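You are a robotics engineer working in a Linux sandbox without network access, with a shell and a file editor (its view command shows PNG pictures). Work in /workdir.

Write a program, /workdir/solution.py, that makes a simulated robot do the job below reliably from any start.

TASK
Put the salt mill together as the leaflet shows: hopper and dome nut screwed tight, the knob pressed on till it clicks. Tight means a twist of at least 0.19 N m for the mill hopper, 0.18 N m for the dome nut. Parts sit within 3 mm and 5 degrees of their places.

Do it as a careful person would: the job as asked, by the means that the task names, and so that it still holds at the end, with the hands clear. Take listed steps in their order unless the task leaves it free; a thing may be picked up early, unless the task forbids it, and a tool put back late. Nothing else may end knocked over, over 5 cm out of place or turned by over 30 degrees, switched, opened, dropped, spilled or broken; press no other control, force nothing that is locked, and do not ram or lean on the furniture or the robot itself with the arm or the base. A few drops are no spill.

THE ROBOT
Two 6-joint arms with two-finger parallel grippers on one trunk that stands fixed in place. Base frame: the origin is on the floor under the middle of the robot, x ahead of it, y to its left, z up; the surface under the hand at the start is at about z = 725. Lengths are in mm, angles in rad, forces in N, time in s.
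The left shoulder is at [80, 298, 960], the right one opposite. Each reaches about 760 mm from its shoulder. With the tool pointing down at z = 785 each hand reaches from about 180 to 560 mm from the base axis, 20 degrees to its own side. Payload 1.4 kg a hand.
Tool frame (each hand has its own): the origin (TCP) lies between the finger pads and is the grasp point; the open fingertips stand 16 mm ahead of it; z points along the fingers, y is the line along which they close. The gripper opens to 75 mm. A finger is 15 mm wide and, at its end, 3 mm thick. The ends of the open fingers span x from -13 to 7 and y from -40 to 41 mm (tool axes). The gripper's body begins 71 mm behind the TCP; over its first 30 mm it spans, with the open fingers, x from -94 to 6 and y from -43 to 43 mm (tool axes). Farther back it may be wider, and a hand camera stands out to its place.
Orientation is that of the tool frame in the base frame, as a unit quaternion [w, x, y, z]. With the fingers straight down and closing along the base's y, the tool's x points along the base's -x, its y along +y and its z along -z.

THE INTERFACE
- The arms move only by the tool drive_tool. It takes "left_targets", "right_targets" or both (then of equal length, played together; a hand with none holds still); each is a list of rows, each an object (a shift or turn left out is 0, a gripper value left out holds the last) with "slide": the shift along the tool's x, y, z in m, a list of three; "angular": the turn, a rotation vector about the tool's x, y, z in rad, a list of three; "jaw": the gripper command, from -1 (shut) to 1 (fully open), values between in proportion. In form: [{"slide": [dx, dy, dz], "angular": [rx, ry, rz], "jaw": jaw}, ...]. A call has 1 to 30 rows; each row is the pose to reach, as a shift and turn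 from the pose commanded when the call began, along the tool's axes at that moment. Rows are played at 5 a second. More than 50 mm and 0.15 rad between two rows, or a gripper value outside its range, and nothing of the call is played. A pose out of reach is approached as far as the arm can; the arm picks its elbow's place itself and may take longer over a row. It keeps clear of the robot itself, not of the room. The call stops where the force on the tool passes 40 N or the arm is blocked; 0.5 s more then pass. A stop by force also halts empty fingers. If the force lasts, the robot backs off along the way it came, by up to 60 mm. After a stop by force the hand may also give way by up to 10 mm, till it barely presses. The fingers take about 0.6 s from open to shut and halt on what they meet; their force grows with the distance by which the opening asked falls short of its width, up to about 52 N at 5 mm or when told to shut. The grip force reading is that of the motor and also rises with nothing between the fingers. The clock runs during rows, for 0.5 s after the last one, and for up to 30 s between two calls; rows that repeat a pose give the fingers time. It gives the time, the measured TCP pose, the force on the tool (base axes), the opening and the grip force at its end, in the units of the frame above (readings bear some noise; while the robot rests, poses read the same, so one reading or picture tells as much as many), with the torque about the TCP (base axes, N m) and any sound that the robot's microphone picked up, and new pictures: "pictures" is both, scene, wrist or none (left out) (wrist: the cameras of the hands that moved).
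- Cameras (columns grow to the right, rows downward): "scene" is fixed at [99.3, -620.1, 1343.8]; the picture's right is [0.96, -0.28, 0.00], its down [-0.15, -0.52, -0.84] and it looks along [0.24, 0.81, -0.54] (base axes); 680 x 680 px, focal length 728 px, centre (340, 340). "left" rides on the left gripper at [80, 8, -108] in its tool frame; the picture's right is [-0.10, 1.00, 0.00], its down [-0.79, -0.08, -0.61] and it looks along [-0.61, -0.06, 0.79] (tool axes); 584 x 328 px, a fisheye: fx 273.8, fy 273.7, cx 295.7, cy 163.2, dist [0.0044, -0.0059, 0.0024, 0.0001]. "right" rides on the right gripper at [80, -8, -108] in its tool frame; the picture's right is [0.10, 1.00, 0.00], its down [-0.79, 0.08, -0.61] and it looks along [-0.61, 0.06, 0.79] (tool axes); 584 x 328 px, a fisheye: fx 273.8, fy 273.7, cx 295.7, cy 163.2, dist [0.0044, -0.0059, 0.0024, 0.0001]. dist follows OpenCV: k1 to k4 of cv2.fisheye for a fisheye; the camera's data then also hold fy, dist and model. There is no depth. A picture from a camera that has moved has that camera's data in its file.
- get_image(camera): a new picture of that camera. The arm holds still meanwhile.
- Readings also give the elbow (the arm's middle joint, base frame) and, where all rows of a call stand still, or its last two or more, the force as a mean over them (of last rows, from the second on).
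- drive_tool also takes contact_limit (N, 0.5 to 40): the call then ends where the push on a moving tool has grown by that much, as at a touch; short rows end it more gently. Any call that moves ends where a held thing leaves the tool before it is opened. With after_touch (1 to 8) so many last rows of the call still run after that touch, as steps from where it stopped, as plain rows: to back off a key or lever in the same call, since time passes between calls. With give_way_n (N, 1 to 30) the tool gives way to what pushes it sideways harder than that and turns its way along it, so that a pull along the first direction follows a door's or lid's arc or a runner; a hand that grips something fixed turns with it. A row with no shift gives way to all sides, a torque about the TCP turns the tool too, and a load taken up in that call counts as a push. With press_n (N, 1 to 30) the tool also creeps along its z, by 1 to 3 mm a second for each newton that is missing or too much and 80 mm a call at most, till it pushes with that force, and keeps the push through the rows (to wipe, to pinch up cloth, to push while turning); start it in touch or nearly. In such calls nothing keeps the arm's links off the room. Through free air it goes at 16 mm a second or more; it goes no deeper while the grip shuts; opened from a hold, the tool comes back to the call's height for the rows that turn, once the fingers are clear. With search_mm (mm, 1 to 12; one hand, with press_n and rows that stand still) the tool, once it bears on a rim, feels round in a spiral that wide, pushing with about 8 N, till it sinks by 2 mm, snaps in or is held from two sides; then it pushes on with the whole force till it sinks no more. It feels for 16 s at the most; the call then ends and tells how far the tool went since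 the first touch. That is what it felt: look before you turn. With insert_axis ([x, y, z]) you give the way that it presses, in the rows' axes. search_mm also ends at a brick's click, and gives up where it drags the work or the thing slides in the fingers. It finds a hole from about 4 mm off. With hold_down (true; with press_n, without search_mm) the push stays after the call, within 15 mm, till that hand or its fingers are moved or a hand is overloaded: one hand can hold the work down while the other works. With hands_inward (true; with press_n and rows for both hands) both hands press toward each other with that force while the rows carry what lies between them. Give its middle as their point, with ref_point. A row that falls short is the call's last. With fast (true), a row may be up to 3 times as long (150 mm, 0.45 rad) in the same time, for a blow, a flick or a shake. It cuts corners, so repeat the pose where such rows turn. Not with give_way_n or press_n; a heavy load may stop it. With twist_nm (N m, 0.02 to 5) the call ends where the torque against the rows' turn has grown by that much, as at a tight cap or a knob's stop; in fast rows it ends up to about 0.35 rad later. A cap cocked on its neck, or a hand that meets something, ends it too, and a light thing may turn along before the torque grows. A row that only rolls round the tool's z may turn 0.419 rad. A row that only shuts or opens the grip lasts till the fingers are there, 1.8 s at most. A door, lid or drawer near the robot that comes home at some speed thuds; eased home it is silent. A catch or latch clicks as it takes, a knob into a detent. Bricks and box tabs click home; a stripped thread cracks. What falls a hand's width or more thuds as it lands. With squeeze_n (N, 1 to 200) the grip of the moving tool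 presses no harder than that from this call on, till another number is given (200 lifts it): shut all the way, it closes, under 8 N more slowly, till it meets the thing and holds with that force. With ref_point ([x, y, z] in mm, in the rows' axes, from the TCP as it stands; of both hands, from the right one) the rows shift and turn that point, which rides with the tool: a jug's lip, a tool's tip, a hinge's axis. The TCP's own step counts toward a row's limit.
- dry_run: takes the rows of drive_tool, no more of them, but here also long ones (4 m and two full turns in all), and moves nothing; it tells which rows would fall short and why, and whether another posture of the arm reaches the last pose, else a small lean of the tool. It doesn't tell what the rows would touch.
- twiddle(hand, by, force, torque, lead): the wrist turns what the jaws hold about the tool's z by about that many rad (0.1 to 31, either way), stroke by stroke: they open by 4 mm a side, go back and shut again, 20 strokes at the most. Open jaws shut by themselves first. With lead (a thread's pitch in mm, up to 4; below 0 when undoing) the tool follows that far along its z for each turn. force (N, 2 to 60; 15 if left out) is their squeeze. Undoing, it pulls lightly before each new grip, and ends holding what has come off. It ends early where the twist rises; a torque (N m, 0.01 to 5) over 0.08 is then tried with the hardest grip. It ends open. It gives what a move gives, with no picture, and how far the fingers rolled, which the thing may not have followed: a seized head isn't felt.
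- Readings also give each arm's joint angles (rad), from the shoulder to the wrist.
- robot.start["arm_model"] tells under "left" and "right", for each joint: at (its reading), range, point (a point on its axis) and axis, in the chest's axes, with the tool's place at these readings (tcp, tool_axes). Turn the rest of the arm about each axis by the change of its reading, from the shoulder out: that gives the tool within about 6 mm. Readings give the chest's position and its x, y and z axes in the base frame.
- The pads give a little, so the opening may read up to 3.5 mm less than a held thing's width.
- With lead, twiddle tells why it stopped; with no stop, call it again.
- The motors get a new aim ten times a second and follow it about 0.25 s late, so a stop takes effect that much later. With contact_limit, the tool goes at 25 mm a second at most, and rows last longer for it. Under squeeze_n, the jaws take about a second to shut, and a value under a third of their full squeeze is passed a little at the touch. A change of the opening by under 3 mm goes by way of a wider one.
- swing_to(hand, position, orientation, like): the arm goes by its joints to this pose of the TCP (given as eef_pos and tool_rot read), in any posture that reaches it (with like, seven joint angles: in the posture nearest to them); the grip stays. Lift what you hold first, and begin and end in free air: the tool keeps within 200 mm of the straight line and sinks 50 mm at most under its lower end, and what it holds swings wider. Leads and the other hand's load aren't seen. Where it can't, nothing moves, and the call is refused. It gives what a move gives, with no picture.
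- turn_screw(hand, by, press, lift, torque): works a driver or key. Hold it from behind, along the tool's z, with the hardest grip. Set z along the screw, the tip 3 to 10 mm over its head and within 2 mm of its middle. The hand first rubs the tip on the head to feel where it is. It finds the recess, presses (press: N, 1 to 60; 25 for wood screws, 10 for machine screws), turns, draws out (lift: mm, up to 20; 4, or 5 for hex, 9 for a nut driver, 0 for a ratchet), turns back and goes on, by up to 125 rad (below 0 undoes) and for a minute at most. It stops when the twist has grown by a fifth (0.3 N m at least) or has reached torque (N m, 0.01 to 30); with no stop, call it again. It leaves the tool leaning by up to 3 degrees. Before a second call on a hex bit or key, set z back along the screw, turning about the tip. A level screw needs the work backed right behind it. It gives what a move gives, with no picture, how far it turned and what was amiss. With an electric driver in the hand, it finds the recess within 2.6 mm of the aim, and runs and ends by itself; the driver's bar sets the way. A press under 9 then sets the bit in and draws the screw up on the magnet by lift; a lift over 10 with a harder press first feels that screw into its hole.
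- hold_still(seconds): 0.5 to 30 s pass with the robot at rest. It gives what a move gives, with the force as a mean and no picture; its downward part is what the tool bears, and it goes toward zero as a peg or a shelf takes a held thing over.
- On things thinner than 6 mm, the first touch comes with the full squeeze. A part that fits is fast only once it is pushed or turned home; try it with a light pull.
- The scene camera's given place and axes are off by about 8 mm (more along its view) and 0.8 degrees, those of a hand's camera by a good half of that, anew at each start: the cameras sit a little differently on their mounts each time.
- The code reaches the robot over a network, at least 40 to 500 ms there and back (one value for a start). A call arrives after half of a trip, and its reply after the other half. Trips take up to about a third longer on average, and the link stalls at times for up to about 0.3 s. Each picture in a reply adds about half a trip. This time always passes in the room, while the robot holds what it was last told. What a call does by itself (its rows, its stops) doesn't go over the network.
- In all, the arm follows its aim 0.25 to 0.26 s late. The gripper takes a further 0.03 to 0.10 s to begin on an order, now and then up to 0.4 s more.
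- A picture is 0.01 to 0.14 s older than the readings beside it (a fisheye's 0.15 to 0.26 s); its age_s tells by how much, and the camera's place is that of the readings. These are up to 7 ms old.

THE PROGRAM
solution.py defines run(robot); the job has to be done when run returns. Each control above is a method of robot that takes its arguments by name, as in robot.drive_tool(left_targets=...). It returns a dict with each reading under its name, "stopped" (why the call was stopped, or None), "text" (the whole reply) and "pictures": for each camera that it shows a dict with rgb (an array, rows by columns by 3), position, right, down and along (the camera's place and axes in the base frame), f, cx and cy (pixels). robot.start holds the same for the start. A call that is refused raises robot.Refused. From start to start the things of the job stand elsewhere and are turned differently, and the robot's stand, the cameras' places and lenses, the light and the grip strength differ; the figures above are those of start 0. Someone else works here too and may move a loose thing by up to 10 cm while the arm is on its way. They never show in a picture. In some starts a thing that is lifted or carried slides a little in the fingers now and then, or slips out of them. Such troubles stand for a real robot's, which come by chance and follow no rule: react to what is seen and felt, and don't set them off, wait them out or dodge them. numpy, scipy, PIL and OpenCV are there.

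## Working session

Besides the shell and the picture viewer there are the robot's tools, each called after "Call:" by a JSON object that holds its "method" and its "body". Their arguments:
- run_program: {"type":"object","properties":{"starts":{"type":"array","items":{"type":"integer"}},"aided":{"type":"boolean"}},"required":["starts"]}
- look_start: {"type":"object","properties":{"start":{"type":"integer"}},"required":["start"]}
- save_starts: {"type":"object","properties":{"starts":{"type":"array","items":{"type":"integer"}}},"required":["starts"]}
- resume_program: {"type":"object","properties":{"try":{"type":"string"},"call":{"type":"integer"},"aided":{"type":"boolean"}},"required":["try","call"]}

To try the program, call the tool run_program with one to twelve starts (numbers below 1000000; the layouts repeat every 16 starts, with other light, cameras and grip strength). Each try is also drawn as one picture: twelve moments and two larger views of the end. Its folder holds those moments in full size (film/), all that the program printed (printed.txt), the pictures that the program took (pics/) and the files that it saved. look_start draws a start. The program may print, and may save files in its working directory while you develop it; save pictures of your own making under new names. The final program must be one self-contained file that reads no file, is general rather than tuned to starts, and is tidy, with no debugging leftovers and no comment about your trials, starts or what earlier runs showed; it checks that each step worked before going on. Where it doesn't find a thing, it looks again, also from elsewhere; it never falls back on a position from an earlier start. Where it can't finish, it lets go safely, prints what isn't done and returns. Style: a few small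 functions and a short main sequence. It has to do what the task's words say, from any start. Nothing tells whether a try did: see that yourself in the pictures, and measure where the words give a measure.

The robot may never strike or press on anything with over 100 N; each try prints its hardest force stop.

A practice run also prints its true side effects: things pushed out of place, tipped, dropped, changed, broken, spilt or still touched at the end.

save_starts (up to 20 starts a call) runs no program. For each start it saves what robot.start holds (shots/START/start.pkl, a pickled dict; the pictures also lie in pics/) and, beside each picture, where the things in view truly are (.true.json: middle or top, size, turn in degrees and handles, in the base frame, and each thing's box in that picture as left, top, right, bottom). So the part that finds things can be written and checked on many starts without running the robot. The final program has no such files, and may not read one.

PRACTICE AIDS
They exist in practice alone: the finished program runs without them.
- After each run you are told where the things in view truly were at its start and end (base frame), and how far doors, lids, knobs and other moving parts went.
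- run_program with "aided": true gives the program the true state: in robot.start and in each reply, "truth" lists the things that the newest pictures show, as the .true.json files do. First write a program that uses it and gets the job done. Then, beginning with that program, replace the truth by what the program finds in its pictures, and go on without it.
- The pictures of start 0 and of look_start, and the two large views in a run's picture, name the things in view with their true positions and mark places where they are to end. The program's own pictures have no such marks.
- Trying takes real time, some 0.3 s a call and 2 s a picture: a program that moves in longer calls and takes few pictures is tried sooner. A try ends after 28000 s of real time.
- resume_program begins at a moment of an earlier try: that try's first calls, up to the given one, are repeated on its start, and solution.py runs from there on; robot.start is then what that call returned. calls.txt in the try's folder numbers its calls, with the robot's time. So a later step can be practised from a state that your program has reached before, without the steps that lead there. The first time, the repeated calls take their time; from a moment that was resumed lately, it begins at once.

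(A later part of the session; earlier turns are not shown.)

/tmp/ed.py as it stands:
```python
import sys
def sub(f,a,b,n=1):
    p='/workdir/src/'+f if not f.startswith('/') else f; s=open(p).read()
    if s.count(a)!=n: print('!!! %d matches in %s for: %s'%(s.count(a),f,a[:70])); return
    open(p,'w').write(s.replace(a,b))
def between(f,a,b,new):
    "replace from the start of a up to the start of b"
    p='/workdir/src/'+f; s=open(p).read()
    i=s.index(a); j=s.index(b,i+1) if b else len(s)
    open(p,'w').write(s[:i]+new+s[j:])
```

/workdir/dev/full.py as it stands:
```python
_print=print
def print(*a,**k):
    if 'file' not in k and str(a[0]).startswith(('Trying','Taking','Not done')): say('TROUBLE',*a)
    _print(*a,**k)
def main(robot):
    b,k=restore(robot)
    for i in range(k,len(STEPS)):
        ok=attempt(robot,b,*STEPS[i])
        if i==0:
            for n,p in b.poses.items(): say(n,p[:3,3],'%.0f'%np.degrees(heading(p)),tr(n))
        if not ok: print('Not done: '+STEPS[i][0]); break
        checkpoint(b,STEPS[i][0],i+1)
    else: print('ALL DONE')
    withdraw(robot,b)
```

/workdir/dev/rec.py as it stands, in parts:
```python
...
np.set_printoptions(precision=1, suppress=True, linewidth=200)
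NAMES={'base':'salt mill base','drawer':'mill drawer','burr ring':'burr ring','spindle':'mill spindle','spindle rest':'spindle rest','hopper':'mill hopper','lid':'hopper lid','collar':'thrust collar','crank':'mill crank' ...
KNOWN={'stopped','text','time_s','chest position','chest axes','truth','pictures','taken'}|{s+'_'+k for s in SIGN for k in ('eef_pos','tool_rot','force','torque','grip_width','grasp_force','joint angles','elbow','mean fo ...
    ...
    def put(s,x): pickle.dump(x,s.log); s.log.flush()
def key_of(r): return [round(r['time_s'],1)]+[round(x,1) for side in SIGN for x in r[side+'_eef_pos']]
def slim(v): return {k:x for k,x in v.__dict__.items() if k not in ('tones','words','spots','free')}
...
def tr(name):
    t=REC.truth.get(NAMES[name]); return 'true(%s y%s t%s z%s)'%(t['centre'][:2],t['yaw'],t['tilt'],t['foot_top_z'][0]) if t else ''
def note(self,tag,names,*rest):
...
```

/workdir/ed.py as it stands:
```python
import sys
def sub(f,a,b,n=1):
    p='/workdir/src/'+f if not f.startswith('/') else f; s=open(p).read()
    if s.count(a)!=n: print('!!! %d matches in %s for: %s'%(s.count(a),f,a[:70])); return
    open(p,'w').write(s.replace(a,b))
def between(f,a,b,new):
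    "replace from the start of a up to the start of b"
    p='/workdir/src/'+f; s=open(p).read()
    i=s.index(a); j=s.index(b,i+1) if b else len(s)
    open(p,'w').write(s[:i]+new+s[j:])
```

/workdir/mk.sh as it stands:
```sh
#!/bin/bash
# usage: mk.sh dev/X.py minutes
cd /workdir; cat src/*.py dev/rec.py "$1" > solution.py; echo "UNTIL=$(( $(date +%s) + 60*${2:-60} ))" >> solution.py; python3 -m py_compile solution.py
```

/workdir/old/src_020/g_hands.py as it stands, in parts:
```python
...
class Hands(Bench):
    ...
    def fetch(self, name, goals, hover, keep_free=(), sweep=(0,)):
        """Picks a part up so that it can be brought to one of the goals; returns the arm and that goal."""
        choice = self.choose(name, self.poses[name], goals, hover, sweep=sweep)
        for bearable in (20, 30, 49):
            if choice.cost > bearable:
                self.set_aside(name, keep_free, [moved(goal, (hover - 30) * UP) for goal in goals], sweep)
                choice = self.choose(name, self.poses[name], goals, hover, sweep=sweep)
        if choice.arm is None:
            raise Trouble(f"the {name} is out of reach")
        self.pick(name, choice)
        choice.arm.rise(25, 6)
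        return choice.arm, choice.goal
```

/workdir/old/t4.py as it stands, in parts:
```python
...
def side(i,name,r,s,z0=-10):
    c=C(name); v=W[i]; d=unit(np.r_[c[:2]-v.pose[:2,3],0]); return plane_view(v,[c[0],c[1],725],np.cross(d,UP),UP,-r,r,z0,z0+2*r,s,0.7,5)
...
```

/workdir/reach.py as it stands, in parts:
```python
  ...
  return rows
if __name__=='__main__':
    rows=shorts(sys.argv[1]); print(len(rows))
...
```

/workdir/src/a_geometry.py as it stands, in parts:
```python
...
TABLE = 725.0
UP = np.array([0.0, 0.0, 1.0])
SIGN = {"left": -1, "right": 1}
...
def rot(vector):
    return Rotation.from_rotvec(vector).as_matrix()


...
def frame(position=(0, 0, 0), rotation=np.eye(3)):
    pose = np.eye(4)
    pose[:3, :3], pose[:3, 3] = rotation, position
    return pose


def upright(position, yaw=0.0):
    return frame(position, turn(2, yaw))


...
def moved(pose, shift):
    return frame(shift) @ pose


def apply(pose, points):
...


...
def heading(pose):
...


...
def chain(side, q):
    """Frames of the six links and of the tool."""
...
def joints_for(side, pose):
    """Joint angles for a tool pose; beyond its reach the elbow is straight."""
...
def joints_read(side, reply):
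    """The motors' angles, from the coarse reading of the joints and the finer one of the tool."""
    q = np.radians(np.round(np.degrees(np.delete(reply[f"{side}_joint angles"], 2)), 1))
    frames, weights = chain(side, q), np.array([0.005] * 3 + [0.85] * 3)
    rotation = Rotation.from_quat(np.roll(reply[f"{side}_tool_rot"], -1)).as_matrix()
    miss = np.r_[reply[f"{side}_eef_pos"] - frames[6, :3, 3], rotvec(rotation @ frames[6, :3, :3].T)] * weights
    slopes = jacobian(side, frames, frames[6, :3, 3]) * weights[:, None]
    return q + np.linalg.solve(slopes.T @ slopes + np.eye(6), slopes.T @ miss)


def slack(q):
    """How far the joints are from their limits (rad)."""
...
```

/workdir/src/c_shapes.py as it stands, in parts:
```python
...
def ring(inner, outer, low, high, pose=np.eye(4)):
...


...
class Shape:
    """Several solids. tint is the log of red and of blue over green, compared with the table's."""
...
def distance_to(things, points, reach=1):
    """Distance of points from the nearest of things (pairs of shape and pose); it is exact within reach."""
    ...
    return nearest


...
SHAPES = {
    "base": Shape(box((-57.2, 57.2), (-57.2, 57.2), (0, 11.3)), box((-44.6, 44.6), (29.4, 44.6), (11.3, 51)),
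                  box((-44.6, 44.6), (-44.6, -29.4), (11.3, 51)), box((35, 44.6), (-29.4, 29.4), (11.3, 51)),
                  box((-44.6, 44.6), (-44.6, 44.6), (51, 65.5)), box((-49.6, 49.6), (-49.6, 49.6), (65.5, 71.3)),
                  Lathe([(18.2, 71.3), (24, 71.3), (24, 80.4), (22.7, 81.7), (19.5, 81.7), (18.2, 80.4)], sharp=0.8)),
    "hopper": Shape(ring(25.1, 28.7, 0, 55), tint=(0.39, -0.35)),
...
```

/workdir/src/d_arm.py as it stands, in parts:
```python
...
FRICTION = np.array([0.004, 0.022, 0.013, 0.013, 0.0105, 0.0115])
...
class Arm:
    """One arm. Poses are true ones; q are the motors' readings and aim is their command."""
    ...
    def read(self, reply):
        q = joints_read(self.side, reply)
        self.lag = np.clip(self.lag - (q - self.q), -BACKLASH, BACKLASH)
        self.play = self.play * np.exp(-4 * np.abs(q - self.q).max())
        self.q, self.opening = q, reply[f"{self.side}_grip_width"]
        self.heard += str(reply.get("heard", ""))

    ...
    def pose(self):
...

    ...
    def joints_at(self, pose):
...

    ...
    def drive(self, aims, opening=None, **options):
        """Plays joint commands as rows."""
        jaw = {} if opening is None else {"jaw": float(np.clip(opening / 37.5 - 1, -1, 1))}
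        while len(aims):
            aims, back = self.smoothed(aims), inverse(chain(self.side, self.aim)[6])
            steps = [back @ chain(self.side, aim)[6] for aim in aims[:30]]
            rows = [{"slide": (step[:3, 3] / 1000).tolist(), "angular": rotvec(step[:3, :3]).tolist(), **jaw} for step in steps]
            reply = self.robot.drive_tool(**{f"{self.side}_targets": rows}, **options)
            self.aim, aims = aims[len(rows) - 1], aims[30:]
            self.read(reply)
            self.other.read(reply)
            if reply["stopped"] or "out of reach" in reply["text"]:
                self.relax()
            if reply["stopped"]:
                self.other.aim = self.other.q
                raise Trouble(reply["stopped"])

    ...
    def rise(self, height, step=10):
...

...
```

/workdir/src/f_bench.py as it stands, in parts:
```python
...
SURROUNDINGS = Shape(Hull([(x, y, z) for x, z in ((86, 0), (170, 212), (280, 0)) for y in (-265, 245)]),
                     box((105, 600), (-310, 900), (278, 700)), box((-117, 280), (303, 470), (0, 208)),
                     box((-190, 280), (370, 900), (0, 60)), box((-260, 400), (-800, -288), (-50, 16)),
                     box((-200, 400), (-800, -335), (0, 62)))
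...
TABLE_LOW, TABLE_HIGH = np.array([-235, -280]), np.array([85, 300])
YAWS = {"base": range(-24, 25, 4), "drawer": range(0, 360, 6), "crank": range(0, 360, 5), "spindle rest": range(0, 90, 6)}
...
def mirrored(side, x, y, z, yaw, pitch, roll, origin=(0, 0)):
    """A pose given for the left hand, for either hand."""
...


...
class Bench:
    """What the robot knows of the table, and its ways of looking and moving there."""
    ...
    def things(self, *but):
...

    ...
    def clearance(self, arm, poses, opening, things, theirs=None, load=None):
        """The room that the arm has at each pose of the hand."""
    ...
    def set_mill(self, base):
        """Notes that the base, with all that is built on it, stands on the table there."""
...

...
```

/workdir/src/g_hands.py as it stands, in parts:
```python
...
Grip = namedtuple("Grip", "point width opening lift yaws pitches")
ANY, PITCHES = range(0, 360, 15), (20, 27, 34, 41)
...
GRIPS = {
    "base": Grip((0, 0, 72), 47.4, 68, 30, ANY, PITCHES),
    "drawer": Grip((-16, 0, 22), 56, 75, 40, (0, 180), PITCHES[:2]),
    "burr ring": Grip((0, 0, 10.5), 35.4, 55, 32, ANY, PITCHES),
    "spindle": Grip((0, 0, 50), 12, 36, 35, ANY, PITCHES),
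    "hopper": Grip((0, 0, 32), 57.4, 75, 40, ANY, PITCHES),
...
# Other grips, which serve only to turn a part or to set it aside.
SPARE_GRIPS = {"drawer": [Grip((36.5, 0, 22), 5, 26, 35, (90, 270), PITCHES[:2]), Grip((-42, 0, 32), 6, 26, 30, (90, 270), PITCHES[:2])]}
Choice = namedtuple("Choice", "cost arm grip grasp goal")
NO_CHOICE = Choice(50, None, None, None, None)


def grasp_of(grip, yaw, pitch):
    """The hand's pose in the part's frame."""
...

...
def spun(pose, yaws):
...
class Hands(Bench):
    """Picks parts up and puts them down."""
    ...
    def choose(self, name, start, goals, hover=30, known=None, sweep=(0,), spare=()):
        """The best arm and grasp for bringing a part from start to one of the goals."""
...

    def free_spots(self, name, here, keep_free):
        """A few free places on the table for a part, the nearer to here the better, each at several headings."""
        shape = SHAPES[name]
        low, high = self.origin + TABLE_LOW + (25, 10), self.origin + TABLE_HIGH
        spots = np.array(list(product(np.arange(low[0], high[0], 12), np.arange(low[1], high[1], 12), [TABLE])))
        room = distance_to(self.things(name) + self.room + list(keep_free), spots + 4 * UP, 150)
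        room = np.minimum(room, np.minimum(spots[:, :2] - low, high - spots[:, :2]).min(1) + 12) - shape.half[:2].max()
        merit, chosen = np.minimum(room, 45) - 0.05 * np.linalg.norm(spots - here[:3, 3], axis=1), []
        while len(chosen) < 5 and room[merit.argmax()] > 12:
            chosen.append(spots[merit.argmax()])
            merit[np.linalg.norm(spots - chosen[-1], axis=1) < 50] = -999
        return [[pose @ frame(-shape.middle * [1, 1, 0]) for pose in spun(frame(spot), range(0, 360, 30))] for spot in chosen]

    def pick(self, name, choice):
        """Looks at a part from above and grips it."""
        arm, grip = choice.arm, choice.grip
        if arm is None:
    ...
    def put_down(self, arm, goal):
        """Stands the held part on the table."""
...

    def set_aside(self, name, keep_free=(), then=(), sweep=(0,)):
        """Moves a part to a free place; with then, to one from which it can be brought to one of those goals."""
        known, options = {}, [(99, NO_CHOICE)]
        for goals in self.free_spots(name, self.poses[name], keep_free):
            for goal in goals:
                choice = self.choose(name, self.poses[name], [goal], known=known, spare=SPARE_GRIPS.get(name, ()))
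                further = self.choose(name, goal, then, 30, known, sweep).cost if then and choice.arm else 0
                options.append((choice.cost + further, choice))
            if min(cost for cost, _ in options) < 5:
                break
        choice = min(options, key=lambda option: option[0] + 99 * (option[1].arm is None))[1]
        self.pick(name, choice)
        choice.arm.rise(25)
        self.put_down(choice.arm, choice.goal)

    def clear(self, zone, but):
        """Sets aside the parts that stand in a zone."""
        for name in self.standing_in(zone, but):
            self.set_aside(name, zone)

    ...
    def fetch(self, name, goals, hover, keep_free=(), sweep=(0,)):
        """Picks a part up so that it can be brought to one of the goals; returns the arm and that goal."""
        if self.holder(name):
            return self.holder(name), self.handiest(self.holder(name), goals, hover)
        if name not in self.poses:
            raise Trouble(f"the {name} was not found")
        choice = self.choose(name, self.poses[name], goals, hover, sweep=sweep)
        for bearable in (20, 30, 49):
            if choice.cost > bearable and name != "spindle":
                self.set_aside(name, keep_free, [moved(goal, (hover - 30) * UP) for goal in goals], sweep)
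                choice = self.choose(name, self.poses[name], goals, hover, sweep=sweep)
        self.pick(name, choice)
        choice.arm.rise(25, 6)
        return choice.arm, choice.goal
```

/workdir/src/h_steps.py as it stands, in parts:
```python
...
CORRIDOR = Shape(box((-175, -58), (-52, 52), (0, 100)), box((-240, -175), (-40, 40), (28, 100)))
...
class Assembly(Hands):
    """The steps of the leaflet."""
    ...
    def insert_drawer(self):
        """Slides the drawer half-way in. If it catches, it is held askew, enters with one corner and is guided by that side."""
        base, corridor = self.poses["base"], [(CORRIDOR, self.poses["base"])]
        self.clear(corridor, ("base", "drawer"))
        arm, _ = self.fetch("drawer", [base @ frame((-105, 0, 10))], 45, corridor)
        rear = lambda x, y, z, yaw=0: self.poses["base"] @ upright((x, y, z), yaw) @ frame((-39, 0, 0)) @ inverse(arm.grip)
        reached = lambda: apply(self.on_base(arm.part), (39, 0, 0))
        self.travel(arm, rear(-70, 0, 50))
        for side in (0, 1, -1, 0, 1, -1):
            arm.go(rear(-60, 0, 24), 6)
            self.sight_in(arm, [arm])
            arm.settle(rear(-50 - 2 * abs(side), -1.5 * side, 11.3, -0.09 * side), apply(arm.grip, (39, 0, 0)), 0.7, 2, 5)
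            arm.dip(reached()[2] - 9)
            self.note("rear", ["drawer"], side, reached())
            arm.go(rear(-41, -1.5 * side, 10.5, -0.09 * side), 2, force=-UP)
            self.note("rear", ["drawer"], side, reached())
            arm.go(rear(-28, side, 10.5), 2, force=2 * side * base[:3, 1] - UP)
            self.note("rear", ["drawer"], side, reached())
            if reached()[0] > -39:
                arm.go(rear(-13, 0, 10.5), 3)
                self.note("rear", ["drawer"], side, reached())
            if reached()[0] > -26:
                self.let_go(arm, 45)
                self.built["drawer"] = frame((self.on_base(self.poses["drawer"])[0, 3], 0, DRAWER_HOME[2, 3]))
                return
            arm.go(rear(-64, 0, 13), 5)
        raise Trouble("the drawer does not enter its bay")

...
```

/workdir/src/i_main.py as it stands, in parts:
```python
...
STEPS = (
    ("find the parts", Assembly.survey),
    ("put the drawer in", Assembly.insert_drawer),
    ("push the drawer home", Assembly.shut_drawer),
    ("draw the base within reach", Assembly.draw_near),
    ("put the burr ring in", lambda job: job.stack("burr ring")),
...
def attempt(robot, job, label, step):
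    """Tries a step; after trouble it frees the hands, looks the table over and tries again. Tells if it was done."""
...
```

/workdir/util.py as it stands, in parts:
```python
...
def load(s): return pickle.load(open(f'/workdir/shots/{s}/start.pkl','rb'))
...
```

```bash
cd /workdir && ls shots | tr '\n' ' '; cat > plan_test.py <<'EOF'
"all steps on true layouts against an ideal arm with no vision: planner feasibility"
import sys,json,pickle,os,glob,time,numpy as np
src=''.join(open(f).read() for f in sorted(glob.glob('/workdir/src/*.py'))); G={'__name__':'sol'}; exec(compile(src,'src','exec'),G); globals().update({k:v for k,v in G.items() if k[0]!='_'})
NAMES={'base':'salt mill base','drawer':'mill drawer','burr ring':'burr ring','spindle':'mill spindle','spindle rest':'spindle rest','hopper':'mill hopper','lid':'hopper lid','collar':'thrust collar','crank':'mill crank','dome nut':'dome nut','knob':'crank knob'}
def layout(s):
    T={}
    for f in glob.glob(f'/workdir/shots/{s}/pics/*.true.json'):
        X=json.load(open(f)); X=X['things'] if isinstance(X,dict) and 'things' in X else X
        T.update({t['name']:t for t in X})
    for run in glob.glob(f'/workdir/runs/0*_start*/ck_51.pkl'):
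        if int(run.split('start')[1].split('/')[0])%16==s: T={**pickle.load(open(run,'rb'))['truth'],**T}
    out={}
    for n,k in NAMES.items():
        if k not in T: continue
        t=T[k]; yaw=np.radians(t['yaw']+(90 if n in('base','drawer') else 0))*(n in YAWS)
        out[n]=upright([*t['centre'][:2],t['foot_top_z'][0]],yaw)@frame({'drawer':(12.5,0,0),'crank':(-32.5,0,0)}.get(n,(0,0,0)))
    if 'spindle' not in out and 'spindle rest' in out: out['spindle']=upright(out['spindle rest'][:3,3]+6*UP)
    return out
class Fake:
    Refused=RuntimeError
    def __init__(s):
        s.q={k:joints_for(k,mirrored(k,300,350,1020,0,10,0)) for k in SIGN}; s.aim=dict(s.q); s.op={k:75 for k in SIGN}; s.t=0; s.n=0; s.start=s.reply()
    def reply(s):
        r=dict(time_s=s.t,text='',stopped=None); s.n+=1
        for k,q in s.q.items():
            P=chain(k,q)[6]; r.update({k+'_eef_pos':P[:3,3].tolist(),k+'_tool_rot':np.roll(Rotation.from_matrix(P[:3,:3]).as_quat(),1),k+'_joint angles':np.insert(q,2,0),k+'_grip_width':s.op[k]})
        return r
    def drive_tool(s,**kw):
        for k in s.q:
            P=chain(k,s.aim[k])[6]
            for w in kw.get(k+'_targets',[]):
                s.aim[k]=joints_for(k,P@frame(np.array(w['slide'])*1000,rot(w['angular']))); s.q[k]=s.aim[k]-np.clip(s.aim[k]-s.q[k],-FRICTION,FRICTION); s.t+=0.2
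                if 'jaw' in w: s.op[k]=(w['jaw']+1)*37.5 or WIDTH[0]
        s.t+=0.9; return s.reply()
    def swing_to(s,hand,**kw): s.aim[hand]=s.q[hand].copy(); s.t+=1; return s.reply()
WIDTH=[0]; LOG=[]; CNT=[0]
class V: support=0
def look(self,arm): v=V(); v.side=arm.side; v.hand=v.pose=arm.pose; return v
_pick,_strokes,_aside,_watch,_read=Hands.pick,Assembly.strokes,Hands.set_aside,Assembly.watch,Arm.read
def pick(self,name,c):
    if c.arm: WIDTH[0]=c.grip.width-1; LOG.append('%s:%s%.0f'%(name[:4],c.arm.side[0],c.cost))
    return _pick(self,name,c)
def strokes(self,name,h):
    WIDTH[0]=GRIPS[name].width-1; r=_strokes(self,name,h); LOG.append('arc%.0f'%(r[2]-r[3])); return r
def aside(self,name,*a,**k): LOG.append('ASIDE'); return _aside(self,name,*a,**k)
def watch(self,*a):
    r=_watch(self,*a)
    if not r: LOG.append('NOWATCH')
    return r
def twist(self): CNT[0]+=1; return 0.2 if CNT[0]%10<8 else 0.9
def read(self,reply):
    _read(self,reply)
    if self.held=='knob' and self.pose[2,3]<915: self.heard+='snap'
Hands.pick,Assembly.strokes,Hands.set_aside,Assembly.watch,Arm.twist,Arm.read=pick,strokes,aside,watch,twist,read
Bench.look=look; Bench.measure=lambda *a,**k:True; Bench.measure_grip=lambda *a,**k:True; G['fit']=lambda *a,**k:(np.eye(4),0.5); Bench.note=lambda *a:None
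Bench.search=lambda self:self.set_mill(self.poses['base'])
Assembly.drawer_gap=lambda self,arm:0
def test(s,seed=None,upto=99):
    LOG.clear(); robot=Fake(); b=Assembly(robot); b.poses=layout(s); b.origin=b.poses['base'][:2,3].copy(); b.room.append((SURROUNDINGS,frame((*b.origin,TABLE)))); t=time.time()
    miss=[n for n in NAMES if n not in b.poses]
    if seed is not None:
        rng=np.random.default_rng(seed); b.poses={n:moved(p,np.r_[rng.normal(size=2)*[5,5],0]*0+np.r_[np.random.default_rng(seed).normal(size=2)*8,0]) for n,p in b.poses.items()}; b.origin=b.poses['base'][:2,3].copy(); b.room[1]=(SURROUNDINGS,frame((*b.origin,TABLE)))
    for label,step in STEPS[1:upto]:
        if not attempt(robot,b,label,step): LOG.append('FAILED '+label); break
    print(s,miss or '',' '.join(LOG),'| %d calls %.0fs cpu %.0f'%(robot.n,robot.t,time.time()-t),flush=True)
if __name__=='__main__':
    for s in eval(sys.argv[1]): test(s,*map(eval,sys.argv[2:]))
EOF
(./py plan_test.py "range(0,16,2)" > /tmp/pa.txt 2>&1 &  ./py plan_test.py "range(1,16,2)" > /tmp/pb.txt 2>&1; wait); cat /tmp/pa.txt /tmp/pb.txt | cut -c1-260
```

```text
0 1 10 11 12 13 14 15 2 3 4 5 6 7 8 9 0  ASIDE dome:l0 draw:l1 ASIDE cran:r1 ASIDE dome:l0 base:r0 burr:l0 spin:l0 hopp:l0 arc140 lid:r0 coll:l0 cran:l4 dome:l0 arc140 knob:r2 | 297 calls 844s cpu 27
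2  ASIDE hopp:r0 draw:l0 ASIDE coll:r0 base:l2 burr:l0 spin:l0 hopp:r0 arc140 lid:r1 coll:r0 cran:r1 dome:l0 arc140 knob:r0 | 282 calls 801s cpu 25
4  ASIDE lid:r0 ASIDE coll:r0 draw:l1 ASIDE cran:l2 ASIDE knob:l0 ASIDE lid:l0 ASIDE coll:r0 base:l0 burr:l1 spin:l0 hopp:l3 arc140 lid:l0 coll:r0 cran:l0 dome:l0 arc140 knob:r1 | 321 calls 898s cpu 34
6  ASIDE hopp:r0 ASIDE cran:l0 ASIDE draw:l3 draw:l1 ASIDE burr:l4 base:l2 burr:l0 spin:l0 hopp:r0 arc140 lid:r0 coll:r0 cran:l0 dome:r0 arc140 knob:r1 | 303 calls 849s cpu 27
8  ASIDE knob:r0 draw:l1 ASIDE burr:l3 base:l0 burr:l0 spin:l0 hopp:l2 arc140 lid:l0 coll:r0 cran:r1 dome:r1 arc140 knob:r0 | 298 calls 806s cpu 24
10  ASIDE draw:l3 draw:l1 ASIDE lid:l0 ASIDE coll:r1 base:l0 burr:l0 spin:l1 hopp:l2 arc140 lid:l0 coll:r1 cran:r3 dome:l0 arc140 knob:r0 | 296 calls 839s cpu 27
12  ASIDE hopp:r0 ASIDE knob:l0 draw:l1 base:l0 burr:l3 spin:l0 hopp:r0 arc140 lid:r0 coll:r0 cran:r2 dome:r3 arc140 knob:l1 | 301 calls 826s cpu 23
14  ASIDE knob:l0 draw:l1 base:l0 burr:l1 spin:l0 hopp:l3 arc140 lid:r1 coll:r0 cran:r1 dome:l0 arc140 knob:l0 | 267 calls 768s cpu 23
1  ASIDE knob:r0 ASIDE draw:l2 draw:r1 ASIDE burr:l2 ASIDE lid:r0 base:r0 burr:l0 spin:l0 hopp:l1 arc140 lid:r0 coll:r1 ASIDE cran:r1 cran:r2 dome:l0 arc140 knob:r0 | 318 calls 900s cpu 29
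3  draw:l3 base:l0 burr:l0 spin:l0 hopp:l0 arc140 lid:l0 coll:r1 cran:r1 dome:l0 arc140 knob:r0 | 277 calls 754s cpu 22
Trying to put the drawer in: the drawer is out of reach
Trying to put the drawer in: the drawer is out of reach
Trying to put the drawer in: the drawer is out of reach
Trying to put the drawer in: the drawer is out of reach
5  ASIDE ASIDE ASIDE ASIDE FAILED put the drawer in | 9 calls 8s cpu 0
7  ASIDE cran:r0 draw:l0 base:l0 burr:l0 spin:l0 hopp:l2 arc140 lid:l1 coll:l0 cran:r1 dome:l0 arc140 knob:r0 | 283 calls 785s cpu 27
9  ASIDE draw:l4 draw:l0 ASIDE lid:l0 ASIDE dome:l0 base:l0 burr:l1 spin:l0 hopp:l0 arc140 lid:l0 coll:r8 cran:l1 dome:l0 arc140 knob:r0 | 295 calls 842s cpu 28
11  ASIDE knob:l0 draw:l1 ASIDE burr:l2 base:l0 burr:r0 spin:l0 hopp:l0 arc140 lid:r0 coll:r2 cran:r1 dome:l0 arc140 knob:r1 | 287 calls 824s cpu 25
Trying to draw the base within reach: the crank is out of reach
Trying to draw the base within reach: the crank is out of reach
Trying to draw the base within reach: the crank is out of reach
Trying to draw the base within reach: the crank is out of reach
13  ASIDE lid:r0 ASIDE draw:l3 draw:l1 ASIDE ASIDE ASIDE ASIDE FAILED draw the base within reach | 64 calls 139s cpu 5
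15  ASIDE cran:r2 ASIDE draw:r2 draw:l0 base:r0 burr:l5 spin:l0 hopp:l0 arc140 lid:r0 coll:r0 ASIDE cran:r3 cran:r1 dome:l0 arc140 knob:r0 | 302 calls 862s cpu 27
```

```bash
cd /workdir && cat > /tmp/l.py <<'EOF'
from plan_test import *
def plan_pic(P,name='v/a.png'):
    im=np.full((900,1300,3),255,np.uint8); o=P['base'][:2,3]
    px=lambda p:(int(650-2*(p[1]-o[1])),int(260-2*(p[0]-o[0])))
    for n,p in list(P.items())+[('',None)]:
        for s in (SHAPES[n].solids if n else SURROUNDINGS.solids[:1]+SURROUNDINGS.solids[2:]):
            c=apply(p if n else frame((*o,0)),s.corners)
            if isinstance(s,Lathe) and n!='drawer': cv2.circle(im,px(c.mean(0)),int(2*s.profile[:,0].max()),(0,0,0))
            else: cv2.polylines(im,[cv2.convexHull(np.array([px(x) for x in c]))],True,(0,0,0))
        if n: cv2.putText(im,n,px(p[:3,3]),0,0.5,(0,0,255))
    cv2.line(im,px((162,-900)),px((162,900)),(255,0,0)); cv2.line(im,px((o[0]-232,-900)),px((o[0]-232,900)),(0,160,0)); cv2.line(im,px((0,0)),px((900,0)),(200,200,200))
    return im
if __name__=='__main__':
  cv2.imwrite('v/a.png',cv2.resize(np.vstack([plan_pic(layout(5)),plan_pic(layout(13))]),None,fx=0.6,fy=0.6,interpolation=cv2.INTER_AREA))
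  for s,n in ((5,'drawer'),(13,'crank')):
    b=Assembly(Fake()); b.poses=layout(s); b.origin=b.poses['base'][:2,3].copy(); b.room.append((SURROUNDINGS,frame((*b.origin,TABLE))))
    print(n,b.poses[n][:3,3],np.degrees(heading(b.poses[n])))
    for arm in b.arms.values():
        for g in [GRIPS[n]]+SPARE_GRIPS.get(n,[]):
            for yaw in g.yaws:
                H=[b.poses[n]@grasp_of(g,yaw,p) for p in (12,20,27)]
                if slack(arm.joints_at(H[1]))>-0.1: print(arm.side,g.point,yaw,'slack',[round(slack(arm.joints_at(h)),2) for h in H],'room',b.clearance(arm,H,g.opening,b.things(n)).round(),b.clearance(arm,H,g.opening,[]).round())
    print([g[0][:2,3].round() for g in b.free_spots(n,b.poses[n],[(CORRIDOR,b.poses['base'])])])
EOF
cp /tmp/l.py lay.py; ./py lay.py | sed 's/np.float64//g; s/array//g'
```

```text
drawer [333.5931731   33.52336679 725.        ] 173.0
left (-16, 0, 22) 180 slack [(0.97), (0.96), (0.84)] room [20. 29. 28.] [53. 39. 28.]
left (36.5, 0, 22) 90 slack [(0.91), (0.8), (0.71)] room [53. 53. 53.] [53. 53. 53.]
left (-42, 0, 32) 90 slack [(0.83), (0.95), (0.96)] room [  4. -12.  -7.] [91. 91. 92.]
right (-16, 0, 22) 180 slack [(0.79), (0.92), (0.96)] room [20. 29. 28.] [53. 39. 28.]
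right (36.5, 0, 22) 270 slack [(0.93), (0.96), (0.9)] room [53. 47. 42.] [53. 47. 42.]
right (-42, 0, 32) 270 slack [(0.77), (0.97), (1.14)] room [30. 33. 32.] [75. 84. 83.]
[]
crank [430.09066322 -36.95694768 725.        ] -18.0
left (0, 0, 1.2) -25 slack [(0.53), (0.83), (1.04)] room [ -1.  -7. -12.] [32. 47. 66.]
left (0, 0, 1.2) -12 slack [(0.53), (0.82), (1.03)] room [ -4.  -9. -13.] [33. 50. 66.]
left (0, 0, 1.2) 0 slack [(0.52), (0.8), (0.99)] room [ -6.  -9. -11.] [34. 51. 66.]
left (0, 0, 1.2) 12 slack [(0.51), (0.76), (0.94)] room [-6. -7. -8.] [34. 49. 65.]
left (0, 0, 1.2) 25 slack [(0.5), (0.71), (0.85)] room [-7. -6. -5.] [35. 43. 57.]
right (0, 0, 1.2) -25 slack [(0.63), (0.58), (0.53)] room [ -1.  -7. -12.] [35. 46. 58.]
right (0, 0, 1.2) -12 slack [(0.76), (0.82), (0.79)] room [ -4.  -9. -13.] [36. 42. 64.]
right (0, 0, 1.2) 0 slack [(0.8), (0.95), (1.02)] room [ -6.  -9. -11.] [37. 44. 66.]
right (0, 0, 1.2) 12 slack [(0.84), (1.03), (1.12)] room [-6. -7. -8.] [38. 46. 66.]
right (0, 0, 1.2) 25 slack [(0.87), (1.1), (1.11)] room [-7. -6. -5.] [36. 46. 66.]
[([ 399., -131.]), ([423., -83.]), ([ 351., -155.]), ([ 435., -167.])]
```

View /workdir/v/a.png

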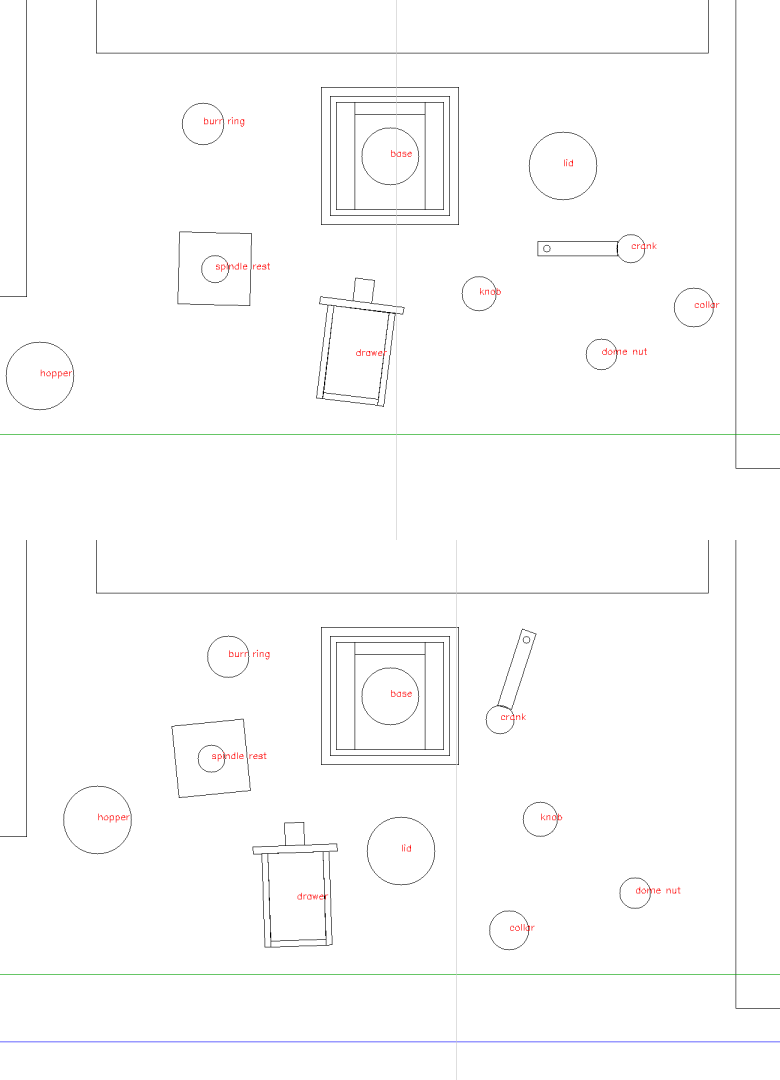

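```bash
cd /workdir && cat > /tmp/e3.py <<'EOF'
from ed import *
between('g_hands.py','SPARE_GRIPS = {','Choice = namedtuple','''SPARE_GRIPS = {
    "drawer": [Grip((36.5, 0, 22), 5, 26, 35, (90, 270), PITCHES[:2]), Grip((-42, 0, 32), 6, 26, 30, (90, 270), PITCHES[:2])],
    "crank": [Grip((45, 0, 0.5), 12, 30, 35, (0, 180), PITCHES[:2]), Grip((70, 0, 8), 6.4, 26, 30, ANY[::2], PITCHES[:2])],
}
''')
between('g_hands.py','    def free_spots','    def pick(','''    def free_spots(self, name, here, keep_free):
        """Free poses on the table for a part, in groups by place; roomy places near here come first."""
        shape, things, groups = SHAPES[name], self.things(name) + self.room + list(keep_free), []
        low, high = self.origin + TABLE_LOW + (20, 10), self.origin + TABLE_HIGH
        room_at = lambda points: np.minimum(distance_to(things, points, 150), np.minimum(points[:, :2] - low, high - points[:, :2]).min(1) + 12)
        spots = np.array(list(product(np.arange(low[0], high[0], 12), np.arange(low[1], high[1], 12), [TABLE])))
        room = room_at(spots + 4 * UP)
        merit = np.minimum(room, 40 + shape.half[:2].max()) - 0.05 * np.linalg.norm(spots - here[:3, 3], axis=1)
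        while len(groups) < 7 and merit.max() > 0:
            spot = spots[merit.argmax()]
            poses = [pose @ frame(-shape.middle * [1, 1, 0]) for pose in spun(frame(spot), range(0, 360, 30))]
            groups.append([pose for pose in poses if room_at(apply(pose, shape.inside)).min() > 14])
            merit[np.linalg.norm(spots - spot, axis=1) < 45] = 0
        return groups

''')
between('g_hands.py','    def set_aside','    def clear(','''    def way_aside(self, name, keep_free, then=(), sweep=(0,)):
        """The best choice for moving a part to a free place; with then, to one from which it can be brought to such a goal."""
        known, options = {}, [(999, NO_CHOICE)]
        for goals in self.free_spots(name, self.poses[name], keep_free):
            for goal in goals:
                choice = self.choose(name, self.poses[name], [goal], known=known, spare=SPARE_GRIPS.get(name, ()))
                if choice.arm:
                    options.append((choice.cost + (self.choose(name, goal, then, 30, known, sweep).cost if then else 0), choice))
            if min(cost for cost, _ in options) < 5:
                break
        return min(options, key=lambda option: option[0])[1]

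    def make_room(self, name, keep_free):
        """Sets aside the nearest loose neighbour of a part that cannot be gripped."""
        away = lambda other: np.linalg.norm((self.poses[other] - self.poses[name])[:2, 3])
        zone = [*keep_free, (SURROUND, self.poses[name])]
        for other in sorted(set(self.poses) - {name, "spindle", "spindle rest", *self.built}, key=away)[:3]:
            choice = self.way_aside(other, zone)
            if choice.arm and away(other) < 130:
                return self.move(other, choice)

    def move(self, name, choice):
        self.pick(name, choice)
        choice.arm.rise(25)
        self.put_down(choice.arm, choice.goal)

    def set_aside(self, name, keep_free, then=(), sweep=(0,)):
        choice = self.way_aside(name, keep_free, then, sweep)
        if not choice.arm:
            self.make_room(name, keep_free)
            choice = self.way_aside(name, keep_free, then, sweep)
        self.move(name, choice)

''')
sub('g_hands.py','NO_CHOICE = Choice(50, None, None, None, None)\n','NO_CHOICE = Choice(50, None, None, None, None)\nSURROUND = Shape(ring(0, 100, 0, 100))\n')
sub('g_hands.py','''            if choice.cost > bearable and name != "spindle":
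                self.set_aside(name, keep_free, [moved(goal, (hover - 30) * UP) for goal in goals], sweep)
                choice''','''            if choice.cost > bearable:
                if name == "spindle":
                    self.make_room(name, keep_free)
                else:
                    self.set_aside(name, keep_free, [moved(goal, (hover - 30) * UP) for goal in goals], sweep)
                choice''')
sub('h_steps.py','''        base, corridor = self.poses["base"], [(CORRIDOR, self.poses["base"])]
        self.clear(corridor, ("base", "drawer"))
        arm, _ = self.fetch("drawer", [base @ frame((-105, 0, 10))], 45, corridor)''','''        base = self.poses["base"]
        self.clear([(CORRIDOR, base)], ("base", "drawer"))
        arm, _ = self.fetch("drawer", [base @ frame((-105, 0, 10))], 45)''')
EOF
./py /tmp/e3.py; (./py plan_test.py "range(0,16,2)" None 5 > /tmp/pa.txt 2>&1 &  ./py plan_test.py "range(1,16,2)" None 5 > /tmp/pb.txt 2>&1; wait); cat /tmp/pa.txt /tmp/pb.txt | cut -c1-260
```

```text
0  ASIDE dome:l0 draw:l1 ASIDE cran:r1 ASIDE dome:l0 base:r0 burr:l0 | 89 calls 208s cpu 11
2  ASIDE hopp:l0 draw:l0 ASIDE coll:r0 base:l2 burr:l0 | 75 calls 164s cpu 6
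4  ASIDE lid:r0 ASIDE coll:l1 draw:l1 ASIDE cran:l2 ASIDE knob:l0 ASIDE lid:r0 base:l0 burr:l1 | 106 calls 242s cpu 16
6  ASIDE hopp:r0 ASIDE cran:l0 ASIDE draw:l2 draw:r1 ASIDE burr:l4 base:l2 burr:l0 | 99 calls 234s cpu 12
8  ASIDE knob:l0 draw:l1 ASIDE burr:l3 base:l0 burr:l0 | 73 calls 150s cpu 9
10  ASIDE draw:l1 draw:r1 ASIDE lid:l0 ASIDE coll:r0 base:l0 burr:l0 | 88 calls 201s cpu 10
12  ASIDE hopp:r0 ASIDE knob:l0 draw:l1 base:l0 burr:l3 | 73 calls 160s cpu 8
14  ASIDE knob:l0 draw:l1 base:l0 burr:l1 | 62 calls 133s cpu 7
1  ASIDE knob:r0 ASIDE draw:l2 draw:r1 ASIDE burr:l2 ASIDE lid:r0 base:r0 burr:l0 | 99 calls 231s cpu 12
3  draw:l3 base:l0 burr:l0 | 52 calls 108s cpu 3
5  ASIDE draw:l1 draw:r1 ASIDE knob:r0 base:l0 burr:l1 | 77 calls 182s cpu 9
7  ASIDE cran:r0 draw:l0 base:l0 burr:l0 | 65 calls 144s cpu 9
9  ASIDE draw:l1 draw:r1 ASIDE lid:l0 ASIDE dome:l0 base:l0 burr:l1 | 86 calls 194s cpu 12
11  ASIDE knob:l0 draw:l1 ASIDE burr:l2 base:l0 burr:r0 | 75 calls 170s cpu 9
13  ASIDE lid:r0 ASIDE draw:r2 draw:r1 ASIDE cran:l6 base:r0 burr:l1 | 88 calls 210s cpu 11
15  ASIDE cran:r2 ASIDE draw:r2 draw:l1 base:r0 burr:l5 | 75 calls 174s cpu 11
```

```bash
cd /workdir && ./py plan_test.py "[5]" | cut -c1-250; ./mk.sh dev/full.py 66
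```

```text
5  ASIDE draw:l1 draw:r1 ASIDE knob:r0 base:l0 burr:l1 spin:l0 hopp:l3 arc140 lid:r0 coll:r1 cran:r1 dome:l0 arc140 knob:r0 | 302 calls 831s cpu 37
```

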